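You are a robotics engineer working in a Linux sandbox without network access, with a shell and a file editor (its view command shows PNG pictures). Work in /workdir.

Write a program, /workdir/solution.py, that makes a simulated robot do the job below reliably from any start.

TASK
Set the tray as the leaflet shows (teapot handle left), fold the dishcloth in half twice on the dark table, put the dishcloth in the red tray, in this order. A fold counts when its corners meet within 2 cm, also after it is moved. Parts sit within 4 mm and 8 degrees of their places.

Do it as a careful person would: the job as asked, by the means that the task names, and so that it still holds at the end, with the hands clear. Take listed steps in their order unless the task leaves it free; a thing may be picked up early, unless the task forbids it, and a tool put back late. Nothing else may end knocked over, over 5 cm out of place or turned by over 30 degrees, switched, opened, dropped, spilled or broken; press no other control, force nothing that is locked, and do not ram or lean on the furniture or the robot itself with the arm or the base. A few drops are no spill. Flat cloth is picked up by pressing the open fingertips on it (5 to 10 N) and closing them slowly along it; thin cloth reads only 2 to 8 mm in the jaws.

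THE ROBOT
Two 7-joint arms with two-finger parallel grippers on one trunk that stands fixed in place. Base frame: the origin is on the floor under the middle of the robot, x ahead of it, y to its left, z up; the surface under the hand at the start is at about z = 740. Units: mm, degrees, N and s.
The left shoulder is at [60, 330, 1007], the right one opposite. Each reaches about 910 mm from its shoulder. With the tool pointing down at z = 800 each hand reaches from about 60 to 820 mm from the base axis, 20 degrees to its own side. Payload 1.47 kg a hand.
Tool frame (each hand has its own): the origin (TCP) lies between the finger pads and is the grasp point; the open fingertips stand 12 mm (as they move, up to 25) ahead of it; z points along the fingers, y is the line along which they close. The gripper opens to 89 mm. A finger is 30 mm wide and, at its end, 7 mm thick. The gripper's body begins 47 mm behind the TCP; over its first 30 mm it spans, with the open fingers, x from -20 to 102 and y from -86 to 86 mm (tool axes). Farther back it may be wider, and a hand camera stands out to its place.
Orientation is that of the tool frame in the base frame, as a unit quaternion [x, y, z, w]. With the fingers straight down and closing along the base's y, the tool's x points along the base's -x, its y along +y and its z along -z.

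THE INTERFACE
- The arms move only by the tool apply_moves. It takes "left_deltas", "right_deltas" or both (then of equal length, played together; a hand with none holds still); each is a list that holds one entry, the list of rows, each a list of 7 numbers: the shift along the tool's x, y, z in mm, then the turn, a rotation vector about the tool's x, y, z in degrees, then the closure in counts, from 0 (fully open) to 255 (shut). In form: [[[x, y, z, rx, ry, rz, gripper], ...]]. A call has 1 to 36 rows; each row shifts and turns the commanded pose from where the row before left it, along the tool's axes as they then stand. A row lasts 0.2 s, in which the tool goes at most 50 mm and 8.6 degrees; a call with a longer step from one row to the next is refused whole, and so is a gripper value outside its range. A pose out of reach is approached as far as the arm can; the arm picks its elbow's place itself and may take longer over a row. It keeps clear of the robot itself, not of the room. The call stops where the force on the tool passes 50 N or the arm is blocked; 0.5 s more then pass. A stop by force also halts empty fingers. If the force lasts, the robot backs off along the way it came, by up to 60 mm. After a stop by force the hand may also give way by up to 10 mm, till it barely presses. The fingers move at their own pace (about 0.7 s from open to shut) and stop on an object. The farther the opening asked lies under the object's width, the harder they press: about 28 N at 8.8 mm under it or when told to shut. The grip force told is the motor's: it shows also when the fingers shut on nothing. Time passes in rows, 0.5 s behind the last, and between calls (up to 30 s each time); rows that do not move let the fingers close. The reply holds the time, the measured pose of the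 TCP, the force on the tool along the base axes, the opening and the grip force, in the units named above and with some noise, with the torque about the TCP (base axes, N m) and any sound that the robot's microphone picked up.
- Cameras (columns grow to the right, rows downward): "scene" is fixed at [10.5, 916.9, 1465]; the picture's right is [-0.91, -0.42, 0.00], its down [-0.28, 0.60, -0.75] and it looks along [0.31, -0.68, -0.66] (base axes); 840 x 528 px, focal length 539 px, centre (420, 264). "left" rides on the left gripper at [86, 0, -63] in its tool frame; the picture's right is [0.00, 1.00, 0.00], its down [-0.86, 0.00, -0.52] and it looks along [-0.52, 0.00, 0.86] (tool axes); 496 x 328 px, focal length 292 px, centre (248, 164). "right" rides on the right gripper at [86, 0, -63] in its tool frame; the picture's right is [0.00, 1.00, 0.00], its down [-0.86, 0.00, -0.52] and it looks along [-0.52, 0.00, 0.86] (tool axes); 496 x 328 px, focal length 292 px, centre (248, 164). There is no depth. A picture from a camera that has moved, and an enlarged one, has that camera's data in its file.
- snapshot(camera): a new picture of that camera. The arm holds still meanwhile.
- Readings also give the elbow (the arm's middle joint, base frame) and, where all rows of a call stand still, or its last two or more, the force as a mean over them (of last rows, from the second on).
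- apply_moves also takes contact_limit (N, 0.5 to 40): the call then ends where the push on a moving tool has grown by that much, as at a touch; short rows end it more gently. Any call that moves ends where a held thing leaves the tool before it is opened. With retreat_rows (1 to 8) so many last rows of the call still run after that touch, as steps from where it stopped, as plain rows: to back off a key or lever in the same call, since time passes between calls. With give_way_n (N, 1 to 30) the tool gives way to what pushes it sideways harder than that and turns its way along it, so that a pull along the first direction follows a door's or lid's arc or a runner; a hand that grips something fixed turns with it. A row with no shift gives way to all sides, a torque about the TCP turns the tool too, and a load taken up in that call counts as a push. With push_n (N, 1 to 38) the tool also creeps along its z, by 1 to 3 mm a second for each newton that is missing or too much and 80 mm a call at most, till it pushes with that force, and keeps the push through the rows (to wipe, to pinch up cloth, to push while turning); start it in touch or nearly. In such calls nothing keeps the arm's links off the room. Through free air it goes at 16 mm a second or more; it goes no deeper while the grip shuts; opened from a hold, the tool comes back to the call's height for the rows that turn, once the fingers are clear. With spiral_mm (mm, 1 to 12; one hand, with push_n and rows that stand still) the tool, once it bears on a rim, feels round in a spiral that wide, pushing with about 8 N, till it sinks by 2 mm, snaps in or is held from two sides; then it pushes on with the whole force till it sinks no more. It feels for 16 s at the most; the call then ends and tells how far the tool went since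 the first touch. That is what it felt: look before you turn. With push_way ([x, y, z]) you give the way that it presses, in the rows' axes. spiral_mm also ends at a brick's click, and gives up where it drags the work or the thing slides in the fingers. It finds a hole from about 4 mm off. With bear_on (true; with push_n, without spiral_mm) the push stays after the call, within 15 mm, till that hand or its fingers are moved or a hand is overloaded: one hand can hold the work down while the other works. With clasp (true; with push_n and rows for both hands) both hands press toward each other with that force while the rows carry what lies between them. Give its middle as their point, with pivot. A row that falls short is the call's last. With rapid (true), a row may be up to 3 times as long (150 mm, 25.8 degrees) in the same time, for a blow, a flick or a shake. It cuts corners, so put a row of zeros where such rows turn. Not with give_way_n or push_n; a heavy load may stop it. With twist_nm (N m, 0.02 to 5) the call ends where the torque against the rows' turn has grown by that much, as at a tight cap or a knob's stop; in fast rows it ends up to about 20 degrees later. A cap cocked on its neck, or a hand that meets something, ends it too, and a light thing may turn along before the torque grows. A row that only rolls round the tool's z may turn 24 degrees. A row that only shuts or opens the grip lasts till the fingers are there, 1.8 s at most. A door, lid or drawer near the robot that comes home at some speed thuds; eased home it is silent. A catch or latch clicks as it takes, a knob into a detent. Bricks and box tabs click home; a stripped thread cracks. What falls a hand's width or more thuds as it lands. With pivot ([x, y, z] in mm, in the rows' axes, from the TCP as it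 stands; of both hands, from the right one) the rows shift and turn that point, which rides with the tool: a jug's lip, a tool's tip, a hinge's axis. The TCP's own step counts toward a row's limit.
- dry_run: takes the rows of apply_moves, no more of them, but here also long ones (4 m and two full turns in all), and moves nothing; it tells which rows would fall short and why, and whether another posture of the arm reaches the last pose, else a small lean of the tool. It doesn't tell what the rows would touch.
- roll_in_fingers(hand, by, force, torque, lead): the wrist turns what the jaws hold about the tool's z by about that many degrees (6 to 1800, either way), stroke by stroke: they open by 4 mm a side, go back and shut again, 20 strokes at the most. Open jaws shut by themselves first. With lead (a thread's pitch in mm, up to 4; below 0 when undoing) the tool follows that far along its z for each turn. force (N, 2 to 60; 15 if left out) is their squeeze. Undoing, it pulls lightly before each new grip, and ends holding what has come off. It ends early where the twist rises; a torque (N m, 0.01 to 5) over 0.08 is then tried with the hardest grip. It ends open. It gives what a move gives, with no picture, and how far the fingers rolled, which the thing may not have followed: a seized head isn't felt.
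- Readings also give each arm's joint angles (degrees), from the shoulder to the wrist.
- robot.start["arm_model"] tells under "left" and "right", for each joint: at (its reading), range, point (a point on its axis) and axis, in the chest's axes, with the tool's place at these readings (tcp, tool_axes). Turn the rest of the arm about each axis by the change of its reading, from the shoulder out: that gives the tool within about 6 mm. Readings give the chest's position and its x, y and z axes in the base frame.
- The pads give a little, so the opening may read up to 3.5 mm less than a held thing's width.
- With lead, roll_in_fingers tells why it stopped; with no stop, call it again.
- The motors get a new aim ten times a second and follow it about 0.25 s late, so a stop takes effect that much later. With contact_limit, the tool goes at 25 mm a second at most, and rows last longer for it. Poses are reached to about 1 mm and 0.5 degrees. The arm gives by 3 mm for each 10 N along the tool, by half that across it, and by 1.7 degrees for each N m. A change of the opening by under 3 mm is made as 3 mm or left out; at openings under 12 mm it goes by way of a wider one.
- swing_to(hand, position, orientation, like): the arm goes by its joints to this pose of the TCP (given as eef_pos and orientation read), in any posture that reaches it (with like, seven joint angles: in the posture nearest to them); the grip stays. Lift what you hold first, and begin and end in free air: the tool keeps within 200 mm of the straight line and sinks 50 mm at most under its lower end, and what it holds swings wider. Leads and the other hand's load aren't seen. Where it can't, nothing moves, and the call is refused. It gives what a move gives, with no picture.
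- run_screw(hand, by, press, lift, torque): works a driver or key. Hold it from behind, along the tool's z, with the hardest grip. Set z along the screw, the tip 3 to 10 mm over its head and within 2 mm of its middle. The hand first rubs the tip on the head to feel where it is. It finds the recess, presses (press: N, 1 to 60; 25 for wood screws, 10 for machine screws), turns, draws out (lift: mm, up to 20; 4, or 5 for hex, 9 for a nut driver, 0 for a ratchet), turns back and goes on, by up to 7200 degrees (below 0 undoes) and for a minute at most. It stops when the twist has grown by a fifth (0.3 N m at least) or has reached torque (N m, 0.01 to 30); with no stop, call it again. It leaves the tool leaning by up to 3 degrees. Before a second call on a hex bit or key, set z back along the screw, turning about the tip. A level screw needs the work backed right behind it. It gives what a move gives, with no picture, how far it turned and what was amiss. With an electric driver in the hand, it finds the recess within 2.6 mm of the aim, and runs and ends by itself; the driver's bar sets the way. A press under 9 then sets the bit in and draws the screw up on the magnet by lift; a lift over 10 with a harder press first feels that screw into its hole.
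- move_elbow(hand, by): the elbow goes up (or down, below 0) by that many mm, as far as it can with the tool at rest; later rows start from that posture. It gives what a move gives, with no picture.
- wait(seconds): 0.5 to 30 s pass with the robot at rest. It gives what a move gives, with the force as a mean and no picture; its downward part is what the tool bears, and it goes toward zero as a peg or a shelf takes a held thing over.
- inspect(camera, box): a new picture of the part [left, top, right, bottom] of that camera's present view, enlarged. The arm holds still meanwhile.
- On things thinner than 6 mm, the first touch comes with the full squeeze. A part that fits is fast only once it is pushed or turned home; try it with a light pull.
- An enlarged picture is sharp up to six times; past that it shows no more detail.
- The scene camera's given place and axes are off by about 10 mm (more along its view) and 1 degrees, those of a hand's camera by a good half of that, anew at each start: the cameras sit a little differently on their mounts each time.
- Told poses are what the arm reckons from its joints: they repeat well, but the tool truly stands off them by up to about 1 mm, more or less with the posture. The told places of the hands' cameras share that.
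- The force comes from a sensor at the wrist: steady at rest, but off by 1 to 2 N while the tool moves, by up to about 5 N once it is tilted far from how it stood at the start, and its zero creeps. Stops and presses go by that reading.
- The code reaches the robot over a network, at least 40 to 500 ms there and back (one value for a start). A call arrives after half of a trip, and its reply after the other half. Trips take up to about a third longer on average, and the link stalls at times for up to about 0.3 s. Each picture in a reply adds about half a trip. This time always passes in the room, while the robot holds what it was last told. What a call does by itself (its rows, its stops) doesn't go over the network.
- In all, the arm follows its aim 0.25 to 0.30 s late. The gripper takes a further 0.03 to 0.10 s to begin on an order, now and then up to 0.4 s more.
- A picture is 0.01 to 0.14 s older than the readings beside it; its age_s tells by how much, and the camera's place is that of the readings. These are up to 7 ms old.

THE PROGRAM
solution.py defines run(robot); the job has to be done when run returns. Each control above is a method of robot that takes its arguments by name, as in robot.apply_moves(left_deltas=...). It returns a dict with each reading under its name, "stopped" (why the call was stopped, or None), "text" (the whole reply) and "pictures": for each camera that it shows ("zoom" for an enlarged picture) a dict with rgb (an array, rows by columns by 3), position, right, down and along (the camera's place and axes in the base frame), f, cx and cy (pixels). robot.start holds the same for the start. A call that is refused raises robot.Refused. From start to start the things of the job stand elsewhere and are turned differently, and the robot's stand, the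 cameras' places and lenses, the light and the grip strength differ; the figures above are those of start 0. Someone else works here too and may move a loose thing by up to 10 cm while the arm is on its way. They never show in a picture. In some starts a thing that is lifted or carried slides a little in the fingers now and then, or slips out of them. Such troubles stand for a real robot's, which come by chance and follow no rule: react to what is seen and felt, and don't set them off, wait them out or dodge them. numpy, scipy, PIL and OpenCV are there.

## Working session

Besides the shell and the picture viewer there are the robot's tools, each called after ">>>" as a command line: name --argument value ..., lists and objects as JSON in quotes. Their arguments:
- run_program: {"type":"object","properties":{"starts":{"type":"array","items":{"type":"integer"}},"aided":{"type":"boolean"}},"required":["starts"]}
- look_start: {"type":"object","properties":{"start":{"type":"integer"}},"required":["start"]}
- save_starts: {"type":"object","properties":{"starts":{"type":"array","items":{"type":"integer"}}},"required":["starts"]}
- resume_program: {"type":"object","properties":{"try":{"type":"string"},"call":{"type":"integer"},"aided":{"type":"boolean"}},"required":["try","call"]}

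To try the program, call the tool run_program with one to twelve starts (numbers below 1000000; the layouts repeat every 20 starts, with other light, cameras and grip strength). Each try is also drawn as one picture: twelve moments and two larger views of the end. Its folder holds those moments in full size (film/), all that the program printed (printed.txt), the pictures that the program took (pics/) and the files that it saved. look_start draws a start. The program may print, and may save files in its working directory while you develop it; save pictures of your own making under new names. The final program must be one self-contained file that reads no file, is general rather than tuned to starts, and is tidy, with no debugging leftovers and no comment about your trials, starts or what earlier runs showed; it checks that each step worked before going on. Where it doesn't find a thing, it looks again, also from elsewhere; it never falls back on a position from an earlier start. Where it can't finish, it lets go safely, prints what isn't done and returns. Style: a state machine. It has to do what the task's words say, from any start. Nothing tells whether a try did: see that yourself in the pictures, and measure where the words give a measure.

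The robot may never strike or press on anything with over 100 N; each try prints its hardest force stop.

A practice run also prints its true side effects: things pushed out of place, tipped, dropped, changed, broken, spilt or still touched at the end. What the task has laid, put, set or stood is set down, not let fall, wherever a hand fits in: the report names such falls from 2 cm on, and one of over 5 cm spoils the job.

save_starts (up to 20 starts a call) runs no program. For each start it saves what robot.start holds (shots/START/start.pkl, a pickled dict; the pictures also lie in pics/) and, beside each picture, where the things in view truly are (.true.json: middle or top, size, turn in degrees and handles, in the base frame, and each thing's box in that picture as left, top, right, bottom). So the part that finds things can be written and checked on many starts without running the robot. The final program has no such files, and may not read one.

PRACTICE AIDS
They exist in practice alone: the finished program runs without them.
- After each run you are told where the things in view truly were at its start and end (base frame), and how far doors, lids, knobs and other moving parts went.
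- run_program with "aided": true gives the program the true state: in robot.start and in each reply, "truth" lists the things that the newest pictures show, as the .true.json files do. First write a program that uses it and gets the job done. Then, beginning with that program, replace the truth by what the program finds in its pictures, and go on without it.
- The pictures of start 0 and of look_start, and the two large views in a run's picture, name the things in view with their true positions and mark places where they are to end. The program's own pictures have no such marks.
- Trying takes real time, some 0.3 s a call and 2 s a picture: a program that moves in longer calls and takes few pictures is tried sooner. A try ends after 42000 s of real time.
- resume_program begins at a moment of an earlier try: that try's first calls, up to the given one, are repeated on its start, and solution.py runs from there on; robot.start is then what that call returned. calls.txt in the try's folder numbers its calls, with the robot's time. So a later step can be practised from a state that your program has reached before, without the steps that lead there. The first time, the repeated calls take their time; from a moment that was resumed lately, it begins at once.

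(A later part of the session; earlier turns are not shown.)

```bash
cd /workdir; cat src/e_tea.py src/b_things.py
```

```text
# ---------------------------------------------------------------- setting the tray

class Place(NamedTuple):
    """A place in the leaflet. Heights count from the tray's floor."""
    kind: Kind
    ring: int
    seat: float         # height of the part's foot when it sits there
    brim: float         # height of what it has to pass into or over
    play: float = 2.0   # how far above its seat the hand may feel a touch when it has gone in
    push: float = 0.0   # N with which it is pushed home


LEAFLET = (Place(TEAPOT, 0, 0, 5, play=2.5), Place(STRAINER, 0, 30, 64, play=12), Place(TEAPOT_LID, 0, 59, 66, play=4),
           Place(CADDY, 1, 0, 5), Place(CADDY_LID, 1, 56, 70, play=11, push=15),
           *(Place(CUP, k, 0, 5) for k in (5, 4, 3, 2)))
HANDLE_LEFT = 90.0
SQUEEZE = 11.0      # how far under a part's width the jaws are driven


class Table:
    """What is known to stand on the table."""

    def __init__(self):
        self.tray, self.red_tray, self.leaflet, self.parts = None, None, None, []

    @property
    def loose(self):
        return [part for part in self.parts if not part.placed]

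    def hulls(self, *but):
        things = [self.tray, self.red_tray, self.leaflet] + [part for part in self.parts if part not in but]
        return np.vstack([np.zeros(4)] + [thing.hull() for thing in things if thing])

    def on_ring(self, index):
        """The parts that are set on this ring, from the bottom up."""
        return sorted((part for part in self.parts if part.placed and apart(part.foot, self.tray.ring(index)) < 15),
                      key=lambda part: part.foot[2])

    @property
    def free_rings(self):
        return [k for k in range(len(RINGS)) if not self.on_ring(k)]

    def sight_loose(self, view, kinds, near, half):
        """The parts of these kinds that the view shows standing loose on the table or on the tray."""
        def on_tray(sighting):
            kind, foot = sighting.part.kind, sighting.part.foot
            if clearance(foot[None], self.tray.hull()) > 0:
                return sighting
            rim = view.onto(view.project(foot + Z * kind.rim.height), TRAY_FLOOR + 2 + kind.rim.height)
            return sight_part(view, kind, rim - Z * kind.rim.height)

        taken = np.vstack([self.leaflet.hull()] + [part.hull() for part in self.parts if part.placed])
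        sightings = [on_tray(s) for kind in kinds for s in find_parts(view, kind, at(near, TABLE), half)]
        return [s for s in sightings if s and clearance(s.part.foot[None], taken) > 12]

    def locate_leaflet(self, arm):
        for shift in ((100, -20), (120, 130), (120, -170), (220, 0)):
            view = look_at(arm, self.tray.centre + at(shift, 0), 540, 180, self.hulls())
            leaflet = view and find_leaflet(view, self.tray)
            if leaflet:
                self.leaflet = leaflet
                return
        raise Trouble('the leaflet was not found')

    def move_tray(self, tray):
        for part in self.parts:
            if part.placed:
                part.foot = tray.centre + turned(part.foot - self.tray.centre, tray.turn - self.tray.turn)
                part.turn += tray.turn - self.tray.turn
        self.tray = tray

    def take_stock(self, sightings, wanted):
        """Takes for the loose parts those on which two views agree. Returns the kinds that are still missing."""
        def votes(one):
            return sum(s.score - 0.45 for s in sightings
                       if s.part.kind is one.part.kind and apart(s.part.foot, one.part.foot) < 5)

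        missing, found = list(wanted), []
        for sighting in sorted(sightings, key=lambda s: (-votes(s), -s.score)):
            part = sighting.part
            if votes(sighting) > 0.6 and part.kind in missing and all(apart(part.foot, p.foot) > 40 for p in found):
                missing.remove(part.kind)
                found.append(part)
        self.parts = [part for part in self.parts if part.placed] + found
        return missing

    def update(self, view):
        """Follows the loose parts in a close view. Returns those that it shows."""
        shown = []
        for part in self.loose:
            sighting = sight_part(view, part.kind, part.foot, 5)
            if not sighting and fit_rim(view, part.kind.rim, part.foot).seen > 0.8:
                others = [p for p in self.loose if p is not part]
                sighting = next((s for s in self.sight_loose(view, [part.kind], part.foot, 120)
                                 if s.score > 0.6 and all(apart(s.part.foot, p.foot) > 45 for p in others)), None)
            if sighting:
                part.foot = sighting.part.foot
                part.turn = sighting.part.turn if sighting.score > 0.55 else part.turn
                shown.append(part)
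        return shown


class TraySetting:
    """The states in which the left hand sets the tray. Each returns the next."""

    SURVEY = (((-140, -90), 400, 180), ((-140, 150), 400, 180), ((-20, 270), 420, 180), ((120, 170), 450, 180),
              ((-110, -40), 380, 270), ((-100, 220), 380, 90), ((80, 260), 400, 90), ((-200, 60), 330, 270),
              ((60, -100), 450, 180), ((-60, 380), 420, 180))
    PROBES = [0 * X] + [r * way(a) for r, angles in ((2.4, (0, 180, 90, 270)), (4.8, range(0, 360, 45)), (7.2, (0, 180)))
                        for a in angles]

    def __init__(self, rig, table, then):
        self.arm, self.table, self.then = rig.left, table, then
        self.todo = list(LEAFLET)
        self.part = self.goal = self.grasp = self.held = None

    @property
    def place(self):
        return self.todo[0]

    def look_at(self, target, distance, yaw):
        return look_at(self.arm, target, distance, yaw, self.table.hulls())

    def find_tray(self):
        table = self.table
        for spot in ((520, 230), (520, 60), (520, 400), (650, 230)):
            view = self.look_at(at(spot, TABLE), 540, 180)
            tray = view and find_tray(view, at(spot, TABLE))
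            if not tray:
                continue
            if len(table.free_rings) > 2:
                tray = fit_tray(view, tray, table.free_rings, (0, 180))
            if not table.tray or apart(tray.centre, table.tray.centre) > 6:
                table.move_tray(Tray(at(tray.centre, TABLE), tray.turn))
            return self.find_leaflet
        raise Trouble('the bamboo tray was not found')

    def find_leaflet(self):
        self.table.locate_leaflet(self.arm)
        return self.measure_tray if self.table.free_rings else self.survey

    def measure_tray(self):
        """Measures the rings from three sides, which also shows how the camera sits on the hand."""
        table, free, sightings = self.table, self.table.free_rings, []
        for shift, distance, yaw in (((0, 20), 300, 270), ((0, 0), 250, 180), ((0, -20), 300, 90)):
            view = self.look_at(table.tray.centre + at(shift, 0), distance, yaw)
            rings = view and see_rings(view, fit_tray(view, table.tray, free), free)
            if rings:
                sightings.append((view, np.array(list(rings)), view.project(list(rings.values())), RING_TOP))
        if not self.arm.calibrated and len(sightings) == 3:
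            calibrate(self.arm, sightings)
        if not self.arm.calibrated:
            raise Trouble("the tray's rings were not seen well")
        rings = [ring for view, ids, pixels, z in sightings for ring in zip(ids, view.onto(pixels, z))]
        if len(rings) > 1:
            table.move_tray(tray_through(rings, table.tray))
        for part in table.on_ring(0)[-1:] + table.on_ring(1)[-1:]:
            fits = [fit_rim(view, part.kind.rim, part.foot, 5) for view, *_ in sightings]
            part.foot = np.mean([fit.foot for fit in fits if fit.good] or [part.foot], axis=0)
        return self.survey

    def survey(self):
        """Looks round the tray till all parts that are not yet on it are found."""
        table, wanted, sightings = self.table, [place.kind for place in self.todo], []
        missing = wanted
        for shift, distance, yaw in self.SURVEY:
            view = self.look_at(table.tray.centre + at(shift, 0), distance, yaw)
            if view:
                sightings += table.sight_loose(view, set(wanted), table.tray.centre + at(shift, 0), 380)
                missing = table.take_stock(sightings, wanted)
            if not missing:
                return self.choose
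        raise Trouble(f'the {missing[0].name} was not found')

    def choose(self):
        """Takes up the leaflet's next step."""
        if not self.todo:
            return self.review
        if abs(self.arm.reading('joint angles')[2]) > 35:
            self.arm.move(self.arm.pose.raised_to(max(self.arm.pose.p[2], TABLE + 230)))
            self.arm.go_to_rest()
        ring = self.table.tray.ring(self.place.ring)
        self.part = min((p for p in self.table.loose if p.kind is self.place.kind), key=lambda p: apart(p.foot, ring))
        return self.approach

    def seat(self):
        """The part as it is to sit."""
        below = self.table.on_ring(self.place.ring)
        centre = self.table.tray.ring(self.place.ring)
        if below:
            centre = 0.25 * centre + 0.75 * below[-1].foot
        return Part(self.place.kind, at(centre, TRAY_FLOOR + self.place.seat), HANDLE_LEFT + self.table.tray.turn)

    def approach(self):
        """Goes over the part and sees whether it and its neighbours still stand where they stood."""
        table, part, kind = self.table, self.part, self.part.kind
        before = np.array([p.foot for p in table.loose])
        self.grasp = plan_grasp(self.arm, part, self.seat(), table.hulls(part, *table.on_ring(self.place.ring)))
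        hover = grasp_pose(part, self.grasp.take, self.grasp.pitch).shifted(Z * (kind.top - kind.grip + 70))
        travel(self.arm, hover, table.hulls(), width=opening_for(kind))
        if part not in table.update(self.arm.look()):
            raise Trouble(f'the {kind.name} is not where it was')
        return self.approach if abs(before - [p.foot for p in table.loose]).max() > 8 else self.grip

    def grip(self):
        arm, part, kind = self.arm, self.part, self.part.kind
        pose = grasp_pose(part, self.grasp.take, self.grasp.pitch)
        above = pose.shifted(Z * (kind.top - kind.grip + 15))
        arm.move(above, hold=1)
        arm.settle(above)
        fit = fit_rim(arm.look(), kind.rim, part.foot)
        if fit.support < 0.4 or apart(fit.foot, part.foot) > 4:
            raise Trouble(f'the {kind.name} is not where it was')
        arm.move(pose, pace=5, contact_limit=6)
        if arm.pose.p[2] > pose.p[2] + 4:
            raise Trouble(f'the fingers met something above the {kind.name}')
        arm.move(Step(width=kind.width - SQUEEZE, rows=2), hold=2)
        if abs(arm.width - kind.width + 1) > 3.5:
            raise Trouble(f'the fingers did not shut squarely on the {kind.name}')
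        self.held = Held(arm, part)
        return self.carry

    def carry(self):
        arm, table, held = self.arm, self.table, self.held
        goal = self.seat()
        over = replace(goal, foot=at(goal.foot, TRAY_FLOOR + self.place.brim + 20))
        convey(arm, held.now(), held.pose_for(over, self.grasp.put), table.hulls(self.part))
        held.follow(arm.look())
        return self.set_down

    def set_down(self):
        """Lowers the part till it touches; where it lands on the brim, it is lifted and tried a little aside."""
        arm, held, place, goal = self.arm, self.held, self.place, self.seat()
        for shift in self.PROBES:
            pose = held.pose_for(goal, self.grasp.put).shifted(turned(shift, self.grasp.put))
            above = pose.shifted(Z * (place.brim - place.seat + 5))
            arm.move(arm.pose.raised_to(max(arm.pose.p[2], above.p[2])), above, hold=1)
            arm.settle(above)
            arm.move(pose.shifted(-Z * 16), pace=2.5, contact_limit=5)
            held.check()
            if arm.pose.p[2] < pose.p[2] + place.play:
                break
        else:
            raise Trouble(f'the {place.kind.name} did not go into its place')
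        if place.push:
            arm.move(Step(rows=10), push_n=place.push)
        self.part.foot, self.part.turn = goal.foot, goal.turn
        arm.move(Step(width=place.kind.width + 8), hold=2)
        self.held = None
        arm.move(arm.pose.shifted(Z * (place.kind.top - place.kind.grip + 65)), pace=20, hold=1)
        return self.check

    def check(self):
        """Sees whether the part sits in its place; if not, it is taken again."""
        part, goal, view = self.part, self.seat(), self.arm.look()
        fit = fit_rim(view, part.kind.rim, part.foot, 6)
        if fit.support < 0.4:
            raise Trouble(f'the {part.kind.name} is not where it was set')
        part.foot = fit.foot
        if part.kind is TEAPOT:
            part.turn = handle_heading(view, part.foot)[0]
        if apart(part.foot, goal.foot) > (4 if self.place.seat else 3.2) or abs(wrap(part.turn - goal.turn)) > 5.5:
            raise Trouble(f'the {part.kind.name} does not sit in its place', self.approach)
        self.confirm_tray(view)
        part.placed = True
        self.todo.pop(0)
        self.table.update(view)
        return self.choose

    def confirm_tray(self, view):
        """Makes sure that the tray has stayed: by a ring in this view, else by its outline from above."""
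        tray = self.table.tray
        if not see_rings(view, tray, set(self.table.free_rings) - {self.place.ring}):
            view = self.look_at(tray.centre, 450, 180)
            outline = view and find_tray(view, tray.centre)
            if outline and apart(outline.centre, tray.centre) > 8:
                raise Trouble('the bamboo tray is not where it was')

    def review(self):
        """Looks at the set tray from both ends. A part that sits too high seems to stand in two places."""
        table = self.table
        views = [self.look_at(table.tray.centre + Y * aside, 380, 180) for aside in (-110, 110)]
        for place in {place.ring: place for place in LEAFLET}.values():
            part, ring = table.on_ring(place.ring)[-1], table.tray.ring(place.ring)
            fits = [fit_rim(view, part.kind.rim, part.foot, 6) for view in views if view]
            feet = [fit.foot for fit in fits if fit.support > 0.4]
            part.foot = np.mean(feet or [part.foot], axis=0)
            if not feet or apart(part.foot, ring) > 4.5 or apart(feet[0], feet[-1]) > 5.5:
                part.placed, self.todo = False, [place]
                raise Trouble(f'the {part.kind.name} no longer sits in its place', self.choose if feet else None)
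        self.arm.go_to_rest()
        return self.then

    def left_undone(self):
        return [f'the {place.kind.name} is not set' for place in self.todo]

    def let_go(self):
        """Sets a part that is still held back where it was taken, and lifts the open hand clear."""
        arm, held, self.held = self.arm, self.held, None
        if held and held.holds:
            with suppress(Trouble):
                convey(arm, held.now(), held.pose.shifted(Z * 20), self.table.hulls(held.part))
            arm.move(arm.pose.shifted(Z * (TABLE - held.now().foot[2] - 10)), pace=5, contact_limit=5)
        if self.part:
            arm.move(Step(width=min(max(arm.width, self.part.kind.width) + 8, OPEN)), hold=2)
        arm.move(arm.pose.raised_to(max(arm.pose.p[2], TABLE + 170)), Step(width=OPEN), pace=20)

    def recover(self):
        self.let_go()
        return self.find_tray


class Held:
    """A part in the hand: its foot and its axis in the tool's frame."""

    SLIDES = ((0, 0), (0, 6), (0, -6), (0, 12), (0, -12), (7, 0), (-7, 0), (7, 8), (-7, 8), (0, 18))

    def __init__(self, arm, part):
        self.arm, self.part, self.pose = arm, part, arm.pose
        self.foot = (part.foot - arm.pose.p) @ arm.pose.axes * [1, 0, 1]
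        self.axis = Z @ arm.pose.axes
        self.first = self.measure(arm.look())

    def measure(self, view, slides=((0, 0),)):
        """Foot and axis as the view shows them, sought at each of these slides in turn; or None."""
        pose = view.pose
        for x, z in slides:
            fit = fit_rim(view, self.part.kind.rim, pose.to_base(self.foot + [x, 0, z]), 5, loose=True)
            if fit.seen > 0.4 and fit.support > (0.95 if x or z else 0.8):
                return (fit.foot - pose.p) @ pose.axes, fit.axis @ pose.axes
        return None

    @property
    def holds(self):
        return self.arm.width > self.part.kind.width - SQUEEZE + 2.5

    def check(self):
        if not self.holds:
            raise Trouble(f'the {self.part.kind.name} slipped out of the fingers')

    def follow(self, view):
        """Takes account of a slide in the fingers. A small one along the line of sight can't be told from none."""
        self.check()
        last = self.measure(view, self.SLIDES)
        if self.first and last:
            slide, tilt = np.subtract(last, self.first)
            sight = self.foot + self.axis * self.part.kind.rim.height - CAMERA_PLACE
            slide -= sight * np.clip(slide[0], -5.5, 5.5) / sight[0]
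            if np.linalg.norm(slide) > 3:
                self.foot = self.foot + slide * [1, 0, 1]
            if np.linalg.norm(tilt) > 0.12:
                self.axis = self.axis + tilt

    def now(self):
        pose = self.arm.pose
        return replace(self.part, foot=pose.to_base(self.foot), turn=self.part.turn + pose.yaw - self.pose.yaw)

    def pose_for(self, goal, yaw):
        """The pose of the hand with which the part stands upright as the goal."""
        if self.part.kind is TEAPOT:
            yaw = self.pose.yaw + goal.turn - self.part.turn
        pose = Pose(goal.foot, yaw, float(np.degrees(np.arctan2(self.axis[0], -self.axis[2]))))
        return pose.shifted(-pose.axes @ self.foot)


# ---------------------------------------------------------------- the tea things

RED, GREEN, BLUE = np.eye(3)


class Rim(NamedTuple):
    """A level circle that the cameras measure."""
    height: float       # above the foot
    edges: tuple        # radius of each edge, and +1 or -1 as it gets lighter or darker outward
    tone: np.ndarray    # the colour in which the edges show
    face: float         # a radius at which the thing's own colour shows


@dataclass(frozen=True, eq=False)
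class Kind:
    """The shape of a round part. Heights count from its foot."""
    name: str
    colour: str
    width: float        # across the place where it is gripped
    grip: float         # height of the fingertips in that grip
    rim: Rim
    hull: tuple         # upright cylinders (x, y, radius, top) that enclose it

    @property
    def top(self):
        return max(c[3] for c in self.hull)


TEAPOT = Kind('teapot', 'red', 68.6, 56.5, Rim(64, ((27.4, 1),), RED, 31), (
    (0, 0, 46, 44), (0, 0, 40, 52), (0, 0, 34.3, 64),
    (55, 0, 10, 51), (70, 0, 11, 57), (85, 0, 13, 64), (0, -50, 9, 50), (0, -63, 8, 61)))
STRAINER = Kind('strainer', 'white', 59, 30, Rim(36, ((23.9, 1), (29.5, -1)), BLUE, 27), ((0, 0, 29.5, 36),))
TEAPOT_LID = Kind('teapot lid', 'red', 18, 17, Rim(9.5, ((29.5, -1),), RED, 22), ((0, 0, 29.5, 12), (0, 0, 9, 32)))
CADDY = Kind('caddy', 'green', 50.5, 48, Rim(70, ((20.0, 1),), BLUE, 10), ((0, 0, 25.5, 70),))
CADDY_LID = Kind('caddy lid', 'green', 52, 5, Rim(20, ((25.5, -1),), GREEN - RED / 2, 15), ((0, 0, 26, 20),))
CUP = Kind('cup', 'white', 48.5, 32, Rim(50, ((21.3, 1), (24.5, -1)), BLUE, 23), ((0, 0, 24.5, 50),))
TEA_SET = {TEAPOT: 1, STRAINER: 1, TEAPOT_LID: 1, CADDY: 1, CADDY_LID: 1, CUP: 4}

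HEADROOM = 15.0     # how high over the table and the things on it a part is carried
TRAY_HALF = np.array([87.0, 135.0])
TRAY_FLOOR, RING_TOP = TABLE + 8, TABLE + 12.4
RINGS = np.array([(34, 20, 34.2), (40, -88.2, 28.7),                    # x, y and radius on the tray
                  (-52.3, 96, 23.7), (-52.3, 32, 23.7), (-52.3, -32, 23.7), (-52.3, -96, 23.7)])


@dataclass(eq=False)
class Part:
    """A part where it stands; turn is the heading of the teapot's handle."""
    kind: Kind
    foot: np.ndarray
    turn: float = 0.0
    placed: bool = False

    def hull(self):
        hull = np.array(self.kind.hull, float)
        centres = turned(hull[:, :3] * [1, 1, 0], self.turn) + self.foot
        return np.c_[centres[:, :2], hull[:, 2], hull[:, 3] + self.foot[2]]

    def underside(self):
        """Points that bound the part from below while it is carried."""
        return np.array([at(c, self.foot[2]) + c[2] * way(a) for c in self.hull() for a in range(0, 360, 30)])


@dataclass
class Tray:
    centre: np.ndarray
    turn: float = 0.0

    def ring(self, index):
        return self.centre + turned(at(RINGS[index], RING_TOP - TABLE), self.turn)

    def hull(self):
        spots = [(x, y, 0) for x in np.linspace(-79, 79, 10) for y in np.linspace(-127, 127, 15)]
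        return np.array([(x, y, 10, TABLE + 16) for x, y, _ in turned(spots, self.turn) + self.centre])


class Leaflet(NamedTuple):
    """The leaflet on its stand, which leans back from its foot."""
    foot: np.ndarray
    turn: float

    def hull(self):
        grid = np.array([(x, y, 0) for x in np.linspace(6, 196, 11) for y in np.linspace(-212, 212, 21)])
        tops = TABLE + np.minimum(grid[:, 0] + 16, 196) * 1.4
        return np.c_[(turned(grid, self.turn) + self.foot)[:, :2], np.full(len(grid), 14), tops]

    def foot_near(self, point):
        along = way(self.turn + 90)
        return self.foot + along * np.clip((point - self.foot) @ along, -190, 190)


def clearance(points, hulls):
    """The least gap between the points and the upright cylinders."""
    beside = np.linalg.norm(points[:, None, :2] - hulls[:, :2], axis=2) - hulls[:, 2]
    return float(np.maximum(beside, points[:, None, 2] - hulls[:, 3]).min())


def opening_for(kind):
    return min(kind.width + 16, 84)


def hand_gap(pose, width, hulls):
    """The room round a hand at this pose; the fingers may come nearer to things than the rest."""
    points = pose.to_base(hand_points(width))
    fingers = 2 * len(finger_points(width))
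    return min(clearance(points[:fingers], hulls), clearance(points[fingers:], hulls) / 2,
               (points[fingers:, 2].min() - TABLE) / 2)


def grasp_pose(part, yaw, pitch):
    return tips_at(part.foot + Z * part.kind.grip, part.kind.width, yaw, pitch)


class Grasp(NamedTuple):
    """The hand's yaws for taking a part and for setting it down, and its pitch."""
    take: float
    put: float
    pitch: float


def plan_grasp(arm, part, goal, hulls):
    """The grasp with the most room round the hand, where the part stands and where it is to stand."""
    def merit(thing, yaw, pitch, width):
        pose = grasp_pose(thing, yaw, pitch)
        if not (arm.reaches(pose) and arm.reaches(pose.shifted(Z * 90))):
            return -1e3
        return min(hand_gap(pose, width, hulls), 14) - abs(arm.polar(pose)[2] - 180) / 100

    if part.kind is TEAPOT:
        offsets = [side + skew for side in (90, 270) for skew in range(-30, 31, 15)]
        takes, puts = np.add(offsets, part.turn), np.add(offsets, goal.turn)
    else:
        takes = puts = np.arange(0, 360, 10.0)
    best = None
    for pitch in (0, 10, -10, 20, -20, 30):
        take = np.array([merit(part, yaw, pitch, opening_for(part.kind)) for yaw in takes])
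        put = np.array([merit(goal, yaw, pitch, part.kind.width + 8) for yaw in puts])
        score = np.minimum.outer(take, put) + np.add.outer(take, put) / 4 - abs(pitch) / 3
        if part.kind is TEAPOT:
            score = np.where(np.eye(len(takes)), score, -1e4)
        i, j = np.unravel_index(score.argmax(), score.shape)
        if best is None or score[i, j] > best[0]:
            best = score[i, j], min(take[i], put[j]), takes[i], puts[j], pitch
        if best[0] > 18 - (abs(pitch) + 10) / 3:
            break
    if best[1] < -3:
        raise Trouble(f'there is no room or reach to move the {part.kind.name}')
    return Grasp(*best[2:])


def travel(arm, goal, hulls, width):
    """Takes the empty hand up, across and down to the goal."""
    start, points = arm.pose, hand_points(max(arm.width, width))
    for height in np.arange(min(start.p[2], goal.p[2]), TABLE + 340, 15).tolist() + [TABLE + 340]:
        ends = [q.raised_to(max(height, q.p[2])) for q in (start, goal)]
        if all(clearance(q.to_base(points), hulls) > 18 for q in arm.route(*ends, 18)[:-1]):
            break
    arm.must(ends[0], *[Step(q, width) for q in arm.route(*ends)], goal, pace=40, hold=1)


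def convey(arm, load, goal, hulls):
    """Carries a part to the goal, round things rather than over them, so that it never hangs higher than it must."""
    start = arm.pose
    points = np.vstack([hand_points(arm.width), (load.underside() - start.p) @ start.axes])
    lowest = start.p[2] - load.foot[2] + TABLE + HEADROOM
    direct = [q.raised_to(lowest) for q in [start] + arm.route(start, goal, int(apart(start.p, goal.p) / 16) + 4)]
    aside = way(heading(goal.p - start.p) + 90)

    def lift(pose):
        spots = pose.to_base(points)
        over = cdist(spots[:, :2], hulls[:, :2]) < hulls[:, 2] + 10
        return ((hulls[:, 3] + HEADROOM - spots[:, 2:]) * over).max()

    def detour(where, by):
        bends = np.interp(np.linspace(0, 1, len(direct)), [0, where - 0.1, where + 0.1, 1], [0, by, by, 0])
        poses = [q.shifted(aside * bend) for q, bend in zip(direct, bends)]
        if by and not all(arm.reaches(q) and arm.polar(q)[1] > 220 for q in poses[1:-1]):
            return np.inf, poses
        lifts = maximum_filter1d([lift(q) for q in poses], 3)
        legs = np.linalg.norm(np.diff([q.p for q in poses], axis=0), axis=1)
        return legs @ (15 + np.minimum(lifts[1:], 50)) ** 2, [q.shifted(Z * up) for q, up in zip(poses, lifts)]

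    ways = [detour(0.5, 0)] + [detour(where, by) for where in (0.3, 0.5, 0.7) for by in (-120, -75, -35, 35, 75, 120)]
    arm.must(*min(ways, key=lambda w: w[0])[1], goal, pace=20, hold=1)


def look_at(arm, target, distance, yaw, hulls):
    """A picture of the target from above, or None where the arm has no such pose."""
    pose = arm.vantage(target, distance, yaw)
    if pose is None or clearance(pose.to_base(hand_points(OPEN)), hulls) < 20:
        return None
    travel(arm, pose, hulls, OPEN)
    return arm.look()
```

```bash
cd /workdir; cat src/c_sight.py; cat dev/devtools.py dev/hook.py; cat dev/xx.sh dev/tab.py dev/mkr.py
```

```text
# ---------------------------------------------------------------- finding outlines

def shade(rgb, tone):
    return np.log(rgb + 12) @ tone


class Slopes:
    """The ways in which a tone rises across a plan, whatever the contrast."""

    def __init__(self, plan, tone, faint=0.02):
        self.plan = plan
        slopes = np.array(np.gradient(plan.blur(shade(plan.rgb, tone), 0.8 * plan.scale), plan.scale), np.float32)
        self.ways = slopes / np.sqrt((slopes ** 2).sum(0) + faint ** 2) * plan.seen

    def match(self, points, rises):
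        """For each cell, how well the tone rises along these ways at these offsets from it: 1 at best."""
        cells = np.rint(points[:, :2] / self.plan.scale).astype(int)
        half = abs(cells).max()
        total = 0
        for ways, rise in zip(self.ways, rises.T):
            kernel = np.zeros((2 * half + 1,) * 2, np.float32)
            np.add.at(kernel, tuple((cells + half).T), rise / len(points))
            total = total + cv2.filter2D(ways, -1, kernel, borderType=cv2.BORDER_CONSTANT)
        return total

    def best(self, points, rises, turns, reach=None):
        """The score, place and turn with which an outline fits best, within reach of the plan's middle."""
        fits, margin = [], 0 if reach is None else int(len(self.plan.seen) / 2 - reach / self.plan.scale)
        for turn in turns:
            score = self.match(turned(points, turn), turned(rises, turn))
            score = score[margin:len(score) - margin, margin:len(score) - margin]
            cell = np.add(np.unravel_index(score.argmax(), score.shape), margin)
            fits.append((score.max(), self.plan.place(cell), turn))
        return max(fits, key=lambda fit: fit[0])


def rectangle(half):
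    """Points round a rectangle, and the ways into it."""
    sides = [(sign * half[k] * axis + np.arange(3 - half[1 - k], half[1 - k], 3)[:, None] * other, -sign * axis)
             for k, (axis, other) in enumerate(((X, Y), (Y, X))) for sign in (1, -1)]
    return np.vstack([p for p, _ in sides]), np.vstack([np.tile(n, (len(p), 1)) for p, n in sides])


def circles(rim, count=72):
    """For points round a rim's edges: the radius, the way outward, and the sign of the edge."""
    radius, sign = np.repeat(np.array(rim.edges), count, axis=0).T
    return radius, np.tile(way(np.arange(count) * 360 / count), (len(rim.edges), 1)), sign


def trace(view, points, rises, tone, reach):
    """Seeks an edge near each point, along the way in which the tone rises. Returns its pixels and steepness."""
    pixel = float(np.linalg.norm(points.mean(0) - view.told_place)) / view.f
    steps = np.arange(-reach - 2 * pixel, reach + 2 * pixel, pixel / 5)
    rgb, seen = view.colours(points[:, None] + rises[:, None] * steps[:, None])
    slope = gaussian_filter1d((rgb / (rgb.mean(1, keepdims=True) + 12)) @ tone, 3, axis=1, order=1) * 5
    peaks = (slope >= np.roll(slope, 1, 1)) & (slope >= np.roll(slope, -1, 1)) & (abs(steps) <= reach)
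    best = (slope * peaks * (1 - 0.5 * (steps / reach) ** 2)).argmax(1)
    steepness = np.where(seen.all(1), (slope * peaks)[np.arange(len(points)), best], np.nan)
    return view.project(points + rises * steps[best, None]), steepness


class Fit(NamedTuple):
    """A measured rim: the foot below it, its axis, and the shares of it that were in sight and that fitted."""
    foot: np.ndarray
    axis: np.ndarray
    seen: float
    support: float

    @property
    def good(self):
        return self.seen > 0.55 and self.support > 0.48


def fit_rim(view, rim, foot, reach=4.0, loose=False):
    """Measures a rim near the given foot. A loose thing may also have sunk or tilted."""
    radius, outward, sign = circles(rim)
    place, _ = view.camera()
    start = foot + Z * rim.height
    pixel = float(np.linalg.norm(start - place)) / view.f
    stiffness = np.array([0, 0, 0.05, 0.1, 0.1] if loose else [0, 0, 1e3, 1e3, 1e3])

    def frame(state):
        return start + state[:3], Rotation.from_rotvec([*state[3:], 0], degrees=True)

    def offsets(state, pixels, radii):
        centre, tilt = frame(state)
        rays, axis = view.onto(pixels, TABLE) - place, tilt.apply(Z)
        return np.linalg.norm(place + rays * ((centre - place) @ axis / (rays @ axis))[:, None] - centre, axis=1) - radii

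    state = np.zeros(5)
    for band in (reach, reach / 2, 2 * pixel, 2 * pixel):
        centre, tilt = frame(state)
        pixels, steep = trace(view, centre + tilt.apply(outward * radius[:, None]), tilt.apply(outward * sign[:, None]),
                              rim.tone, max(band, 2 * pixel))
        good = np.nan_to_num(steep) > 0.025
        if good.sum() < 15:
            return Fit(foot, Z, np.isfinite(steep).mean(), 0.0)
        state = least_squares(lambda v: np.r_[offsets(v, pixels[good], radius[good]), v * stiffness], state,
                              loss='cauchy', f_scale=max(band / 4, pixel / 2), x_scale='jac').x
    centre, tilt = frame(state)
    fitted = (abs(offsets(state, pixels[good], radius[good])) < max(1.2 * pixel, 0.7)).sum()
    return Fit(centre - tilt.apply(Z) * rim.height, tilt.apply(Z), np.isfinite(steep).mean(), fitted / np.isfinite(steep).sum())


# ---------------------------------------------------------------- seeing the tea things

def colour_of(view, centre, radius):
    rgb, _ = view.colours((centre + radius * way(np.arange(0, 360, 10)))[None])
    red, green, blue = np.median(rgb[0], axis=0) + 4
    if green > 1.1 * red and green > 1.05 * blue:
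        return 'green'
    return 'red' if red > 1.25 * green else 'white' if blue > 0.72 * red else 'brown'


def handle_heading(view, foot):
    """The turn at which the teapot's handle and spout stand out red from their sides, and how clearly (up to 1)."""
    angles = np.arange(360.0)
    score = 0
    for offset, weight, stations in ((0, 1.0, [(r, 37 + 0.3 * (r - 42), 9.5) for r in range(54, 89, 4)]),
                                     (-90, 0.5, [(r, 57 - 1.1 * (68 - r), 7.5) for r in range(54, 66, 3)])):
        for radius, height, half in stations:
            aside = np.array([-half - 3, -half + 3, half - 3, half + 3])
            rgb, seen = view.colours(foot + Z * height + (radius * way(angles + offset))[:, None]
                                     + aside[:, None] * way(angles + offset + 90)[:, None])
            red = np.where(seen, shade(rgb, RED - GREEN), np.nan)
            steps = np.tanh(np.array([red[:, 1] - red[:, 0], red[:, 2] - red[:, 3]]) / 0.2)
            score = score + weight * np.nansum(steps, axis=0)
    score = gaussian_filter1d(score, 2.5, mode='wrap')
    return float(wrap(angles[score.argmax()])), float(min(score.max() / 9, 1))


class Sighting(NamedTuple):
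    part: Part
    score: float


def sight_part(view, kind, foot, reach=2.5):
    """The part of this kind that stands within reach of the foot, or None."""
    fit = fit_rim(view, kind.rim, foot, reach)
    if not fit.good or colour_of(view, fit.foot + Z * kind.rim.height, kind.rim.face) != kind.colour:
        return None
    turn, clear = handle_heading(view, fit.foot) if kind is TEAPOT else (0.0, 1.0)
    return Sighting(Part(kind, fit.foot, turn), fit.support * (fit.seen * clear) ** 0.5) if clear > 0.4 else None


def find_parts(view, kind, near, half):
    """The parts of this kind that stand within half of near, whose height is that of their feet. The best is first."""
    plan = Plan(view, near + Z * kind.rim.height, half + 35, 1.5)
    radius, outward, sign = circles(kind.rim)
    score = Slopes(plan, kind.rim.tone).match(outward * (radius - 0.7 * sign)[:, None], outward * sign[:, None])
    cells = sorted(plan.peaks(score, 0.35, 15), key=lambda c: -score[tuple(c)])
    centres = [c for c in map(plan.place, cells) if colour_of(view, c, kind.rim.face) == kind.colour]
    sightings = [sight_part(view, kind, at(centre, near[2])) for centre in centres[:12]]
    return distinct([s for s in sightings if s and apart(s.part.foot, near) < half])


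def distinct(sightings):
    """The sightings, the best first, without those that overlap a better one."""
    kept = []
    for sighting in sorted(sightings, key=lambda s: -s.score):
        if all(apart(sighting.part.foot, other.part.foot) > 40 for other in kept):
            kept.append(sighting)
    return kept


def ring_rim(index):
    radius = RINGS[index, 2]
    return Rim(0, ((radius - 1.7, 1), (radius + 1.7, -1)), (RED + GREEN) / 2, radius)


def see_rings(view, tray, free):
    """The centres of those free rings that show clearly in their places, by their index."""
    fits = {k: fit_rim(view, ring_rim(k), tray.ring(k), 2.5) for k in free}
    return {k: fit.foot for k, fit in fits.items() if fit.seen > 0.8 and fit.support > 0.75}


def tray_through(rings, tray):
    """The tray that has its rings nearest to these centres."""
    def misfit(v):
        return np.concatenate([(Tray(at(v, TABLE), v[2]).ring(k) - centre)[:2] for k, centre in rings]
                              + [[0.2 * (v[2] - tray.turn)]])

    x, y, turn = least_squares(misfit, [*tray.centre[:2], tray.turn], loss='soft_l1', f_scale=0.5).x
    return Tray(at([x, y], TABLE), turn)


def fit_tray(view, tray, free, ends=(0,)):
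    """The tray near this one whose free rings fit the view best. It seems raised or sunk if the camera sits amiss."""
    edges = {k: circles(ring_rim(k)) for k in free}
    points = np.vstack([at(RINGS[k], 0) + out * radius[:, None] for k, (radius, out, _) in edges.items()])
    rises = np.vstack([out * sign[:, None] for _, out, sign in edges.values()])
    turns = [wrap(tray.turn + end + k) for end in ends for k in range(-3, 4)]
    lifts = [0] if view.arm.calibrated else np.arange(-24, 25, 4)
    plans = [Plan(view, at(tray.centre, RING_TOP + lift), 170) for lift in lifts]
    _, centre, turn = max((Slopes(plan, ring_rim(0).tone).best(points, rises, turns, 30) for plan in plans),
                          key=lambda fit: fit[0])
    return Tray(centre - Z * (RING_TOP - TABLE), turn)


def find_tray(view, near):
    """The bamboo tray as its outline shows it, which doesn't tell its ends apart; or None."""
    slopes = Slopes(Plan(view, at(near, TABLE + 16), 420, 3.0), GREEN - BLUE)
    score, centre, turn = slopes.best(*rectangle(TRAY_HALF), range(-90, 90, 3))
    return Tray(at(centre, TABLE), turn) if score > 0.4 else None


def find_leaflet(view, tray):
    """The leaflet, found by its foot beyond the tray; or None."""
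    foot = np.arange(-208, 209, 3)[:, None] * Y
    slopes = Slopes(Plan(view, at(tray.centre + 200 * X, TABLE + 2), 400, 3.0), BLUE, faint=0.04)
    slopes.ways[:, :slopes.plan.cell(tray.centre + 50 * X)[0]] = 0
    score, centre, turn = slopes.best(foot, np.tile(X, (len(foot), 1)), np.arange(-30, 31, 1.5))
    return Leaflet(at(centre, TABLE), turn) if score > 0.85 else None


import pickle
META=[]
def log(*a):
    with open('log.txt','a') as f: print(*[np.round(x,1).tolist() if isinstance(x,(np.ndarray,float,np.floating)) else x for x in a],file=f)
TRUTH={}
_look=Arm.look
def look(self,label=''):
    r=self.rig.robot.snapshot(camera=self.name); p=dict(r['pictures'][self.name]); v=View(p,self)
    p['rgb']=cv2.imencode('.png',np.asarray(p['rgb'],np.uint8))[1]
    import inspect as I
    META.append(dict(label=label or I.stack()[1].function,pic=p,truth=r.get('truth'),pose=(self.reading('eef_pos'),self.reading('orientation')),width=self.width,arm=self.name,mount=self.mount.copy(),t=r.get('time_s')))
    self.rig.truth=r.get('truth')
    return v
Arm.look=look
def dump(): pickle.dump(META,open('meta.pkl','wb'))
_move=Rig.move
def move(self,paths,*a,**k):
    s=_move(self,paths,*a,**k)
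    if s and 'left the tool' not in s and ('contact_limit' not in k or 'short' in s): log('STOP',self.reply['time_s'],s[:120],[(m.name,m.pose.p.round().tolist(),np.round(m.reading('joint angles')).tolist()) for m in paths],[l[:150] for l in self.reply['text'].split('\n') if 'reach' in l])
    for l in self.reply['text'].split('\n'):
        if 'sound' in l.lower() or 'thud' in l or 'click' in l: log('SOUND',self.reply['time_s'],l[:100])
    return s
Rig.move=move
KINDS={'clay teapot':TEAPOT,'tea strainer':STRAINER,'teapot lid':TEAPOT_LID,'green tea caddy':CADDY,'caddy lid':CADDY_LID,'tasting cup':CUP}
G={}
def tfoot(t):
    f=at(t['centre'],t['foot_top_z'][0]); return f+turned([12.8,26.7,0],t['yaw']) if t['name']=='clay teapot' else f
def terr(rig,part):
    T=[t for t in rig.truth or [] if KINDS.get(t['name']) is part.kind]
    if not T: return None
    t=min(T,key=lambda t:apart(tfoot(t),part.foot)); return np.round(part.foot-tfoot(t),1).tolist()+([round(wrap(part.turn-t['yaw']+90))] if part.kind is TEAPOT else [])+[t.get('tilt')]
def corners(rig):
    rig.reply=rig.robot.wait(seconds=.5)
    t=[t for t in rig.reply['truth'] if t['name']=='dishcloth'] or [t for t in rig.truth if t['name']=='dishcloth']
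    return np.array(t[0]['own_corners'])[[1,0,2,3]],t[0]
def rep(rig,tag):
    c,t=corners(rig); d=np.linalg.norm(c[:,None]-c,axis=2); d2=np.linalg.norm((c[:,None]-c)[...,:2],axis=2)
    mv='' if 'NL' not in G or np.linalg.norm(c[1]-G['NL'])>60 else '(%d %d)'%tuple((c[1]-G['NL'])[:2]); G['NL']=c[1]
    log(tag+mv,'|'.join(' '.join(str(int(round(v))) for v in q) for q in c[[0,2,3]]-c[1]),*(('max',int(d.max()),int(d2.max())) if tag[0]!=' ' else ())); return c
ZS=[]
def shot(view,c,half,label):
    p=Plan(view,c,half,half/120); im=np.ascontiguousarray((p.rgb*(.4+.6*p.seen[...,None]))[::-1,::-1,::-1][:240,:240]).astype(np.uint8)
    cv2.putText(im,label,(3,18),0,.6,(0,255,255),2); ZS.append(im); cv2.imwrite('z.png',np.hstack(ZS))
LAST={}
_look2=Arm.look
def look2(self,label=''):
    import inspect as I
    LAST[self.name]=v=_look2(self,label or I.stack()[1].function); return v
Arm.look=look2
_fc=corner_slide
CS=[]
def corner_slide(view,near,x,y):
    c=_fc(view,near,x,y); CS.append(c); return c
_cs=cloth_share
def cloth_share(view,*a):
    c=_cs(view,*a); log(' w',view.arm.width,view.arm.rig.right.width,'sh',int(100*c)); return c
_gb=EdgeGrip.give_back
def gb(self):
    log(' BAD',self.rig.left.width,self.rig.right.width); self.rig.left.look('bad'); self.rig.right.look('bad'); _gb(self)
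EdgeGrip.give_back=gb
NOTE=rep
RV=[]
def REVIEW(part,fits,ring):
    RV.append((min(f.support for f in fits),apart(np.mean([f.foot for f in fits],0),ring),apart(fits[0].foot,fits[-1].foot)))
_mv2=Rig.move; PUTS=[]
def move2(self,paths,*a,**k):
    s=_mv2(self,paths,*a,**k)
    if k.get('contact_limit')==5: PUTS.append(round(self.left.pose.p[2]-paths[self.left][0].p[2]-16))
    if G.get('state')=='smooth':
        G['n']+=1
        pass
    return s
Rig.move=move2
def after(job,n):
    table=job.table; rig=job.rig if hasattr(job,'rig') else job.arm.rig; L,R=rig.left,rig.right
    if n=='grip': G['f0']=job.held.foot
    if n=='carry':
        e=terr(rig,job.held.now())
        if e and (np.linalg.norm(e[:3])>2.8 or e[-1]>2) or (G['f0']!=job.held.foot).any(): log('slide',job.part.kind.name,len(META),job.held.foot-G['f0'],'err',e)
    if n=='check':
        e=terr(rig,replace(job.part,foot=at(min((table.tray.ring(k) for k in range(6)),key=lambda r:apart(r,job.part.foot)),job.part.foot[2]),turn=90))
        if e and (np.linalg.norm(e[:3])>2.8 or e[-1]>1): log('off',job.part.kind.name,e)
    if n=='review': log('TEA',int(rig.reply['time_s']))
    if n=='check_double': c,_=corners(rig); G['NL']=c[1]; log('e1',(c[:2]-c[2:]).astype(int)[:,:2].ravel().tolist(),job.sheet.size.round())
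    
    if n=='turn_over' and CS:
        k=np.array([[99]*3 if c is None else c for c in CS]); CS.clear(); log(' cr',*k[1::4,1].round(),'/',*k[3::4,1].round(),*(['lost',*np.nonzero(k[::2,1]==99)[0]] if (k[::2,1]==99).any() else [])); rep(rig,' down')
    if n in('check_stack','check_in_tray'):
        c=rep(rig,n[-5:].upper()); s=job.sheet; log(' sz',*s.size.round(),'st',*job.stagger()[:2].round(),'' if job.is_neat() else 'UNNEAT'); shot(LAST['right'],s.centre,125,n[-5:])
def hook(cls,n):
    import functools,traceback
    f=getattr(cls,n)
    @functools.wraps(f)
    def g(job):
        G['state']=n; G['n']=0; rig=job.rig if hasattr(job,'rig') else job.arm.rig
        if n=='survey' and CLOTH_ONLY:
            t=job.table; hl=t.hulls; t.hulls=lambda *a,**k:np.vstack([hl(*a,**k),[[t.tray.centre[0]-150,t.tray.centre[1]-60,130,815]]]); rig.left.go_to_rest(); job.todo=[]; return job.then
        try: r=f(job)
        except Trouble as e:
            log('TROUBLE',n,str(e)[:90],int(rig.reply['time_s']),'pic',len(META),rig.left.width,rig.right.width,(job.part and terr(rig,job.part)) if cls is TraySetting else job.sheet and job.sheet.size)
            if cls is ClothFolding and job.sheet:
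                shot(LAST['right'],job.sheet.centre,200,n)
                if n in('check_stack','check_in_tray'): after(job,n)
            raise
        except Exception: log(traceback.format_exc()[-700:]); raise
        try: after(job,n)
        except Exception: log('HOOK',traceback.format_exc()[-400:])
        return r
    setattr(cls,n,g)
import inspect as _I
for cls in (TraySetting,ClothFolding):
    for n,f in list(vars(cls).items()):
        if _I.isfunction(f) and len(_I.signature(f).parameters)==1 and 'return self.' in _I.getsource(f) and n not in('is_neat','seat','stagger'): hook(cls,n)
_run=run
def run(robot):
    par=PARS[int(robot.start['pictures']['scene']['position'][0]*10)%len(PARS)]; globals().update(par)
    if len(PARS)>1: log('PAR',*par.values())
    try: _run(robot)
    except Exception: pass
    finally: dump()
cd /workdir; cp dev/rd$1.py dev/rdata.py; (cat dev/x2.py; echo "def exp(rig):"; echo "    job=job_of(rig); L,R=rig.left,rig.right; $2") > dev/x1.py; sh dev/mkx.sh dev/x1.py
import glob,re,sys
for f in sorted(glob.glob('runs/*/log.txt')):
    n=int(f[5:8])
    if n<int(sys.argv[1]): continue
    s=open(f).read(); a=re.findall(r'STACK(?:\(.*?\))? (.*?) max (\d+) (\d+)\n sz (\S+) (\S+)',s); b=re.findall(r'_TRAY(?:\(.*?\))? (.*?) max (\d+) (\d+)',s)
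    if a and b and 'TEA' in s:
        p=lambda t:[[int(v) for v in q.split()] for q in t.split('|')]
        A,B=p(a[-1][0]),p(b[-1][0]); print(f[5:8],f[14:-8],'y',A[0][1],A[1][1],'>',B[0][1],B[1][1],' x',A[0][0],A[1][0],'>',B[0][0],B[1][0],' m',a[-1][1],b[-1][1])
# embeds what a resumed cloth job needs, keyed by the right camera's focal length
exec(open('dev/vt.py').read())
import pickle,os
D={}
for r in sys.argv[1:]:
    M=meta(r.replace('_','_start')); i=[k for k,m in enumerate(M) if m['label'].startswith('confirm') and m['arm']=='right'][0]-1
    s=find_sheet(mkview(M[i]),tc(M[i]).mean(0)); T={t['name']:t for m in M for t in m['truth']}
    D[r]=dict(mount={m['arm']:m['mount'].tolist() for m in M},edge=s.edge.tolist(),sq=s.squares.round(2).tolist(),tray=T['bamboo tea tray']['centre'],leaf=[(t['centre'],t['yaw']+90) for m in M for t in m['truth'] if 'leaflet' in t['name']][0])
open('dev/rdata.py','w').write('RD='+repr(D[r])+'''
def job_of(rig):
    rig.right.look(); d=RD; t=Table(); t.tray=Tray(at(d['tray'],TABLE)); t.leaflet=Leaflet(at(d['leaf'][0],TABLE)-way(d['leaf'][1])*97,d['leaf'][1]); t.parts=[Part(p.kind,at(t.tray.ring(p.ring),TRAY_FLOOR+p.seat),90,True) for p in LEAFLET]
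    t.red_tray=RedTray(t.tray.centre+[-85,-625,0],0); job=ClothFolding(rig,t,None)
    for a in (rig.left,rig.right): a.mount=np.array(d['mount'][a.name]); a.calibrated=True
    job.flat=Sheet(np.array(d['edge']),np.array(d['sq']),True); job.sheet=Sheet(np.array(d['edge']),np.array(d['sq']),True); job.sheet.centre=at(corners(rig)[1]['centre'],TABLE); job.folds=1
    return job
def go(state,until=None):
    job=state.__self__; n=0
    while state and state.__name__!=until and n<3:
        try: state=state()
        except Trouble as e: state=e.remedy or job.recover; n+=1
def top(rig,label):
    R=rig.right; c,t=corners(rig); t=at(t['centre'],749); R.move(R.pose.raised_to(max(R.pose.p[2],840)),Step(R.vantage(t,300,180),89),hold=2); v=R.look(); shot(v,t,125,label); return find_sheet(v,t,749)
''')
```

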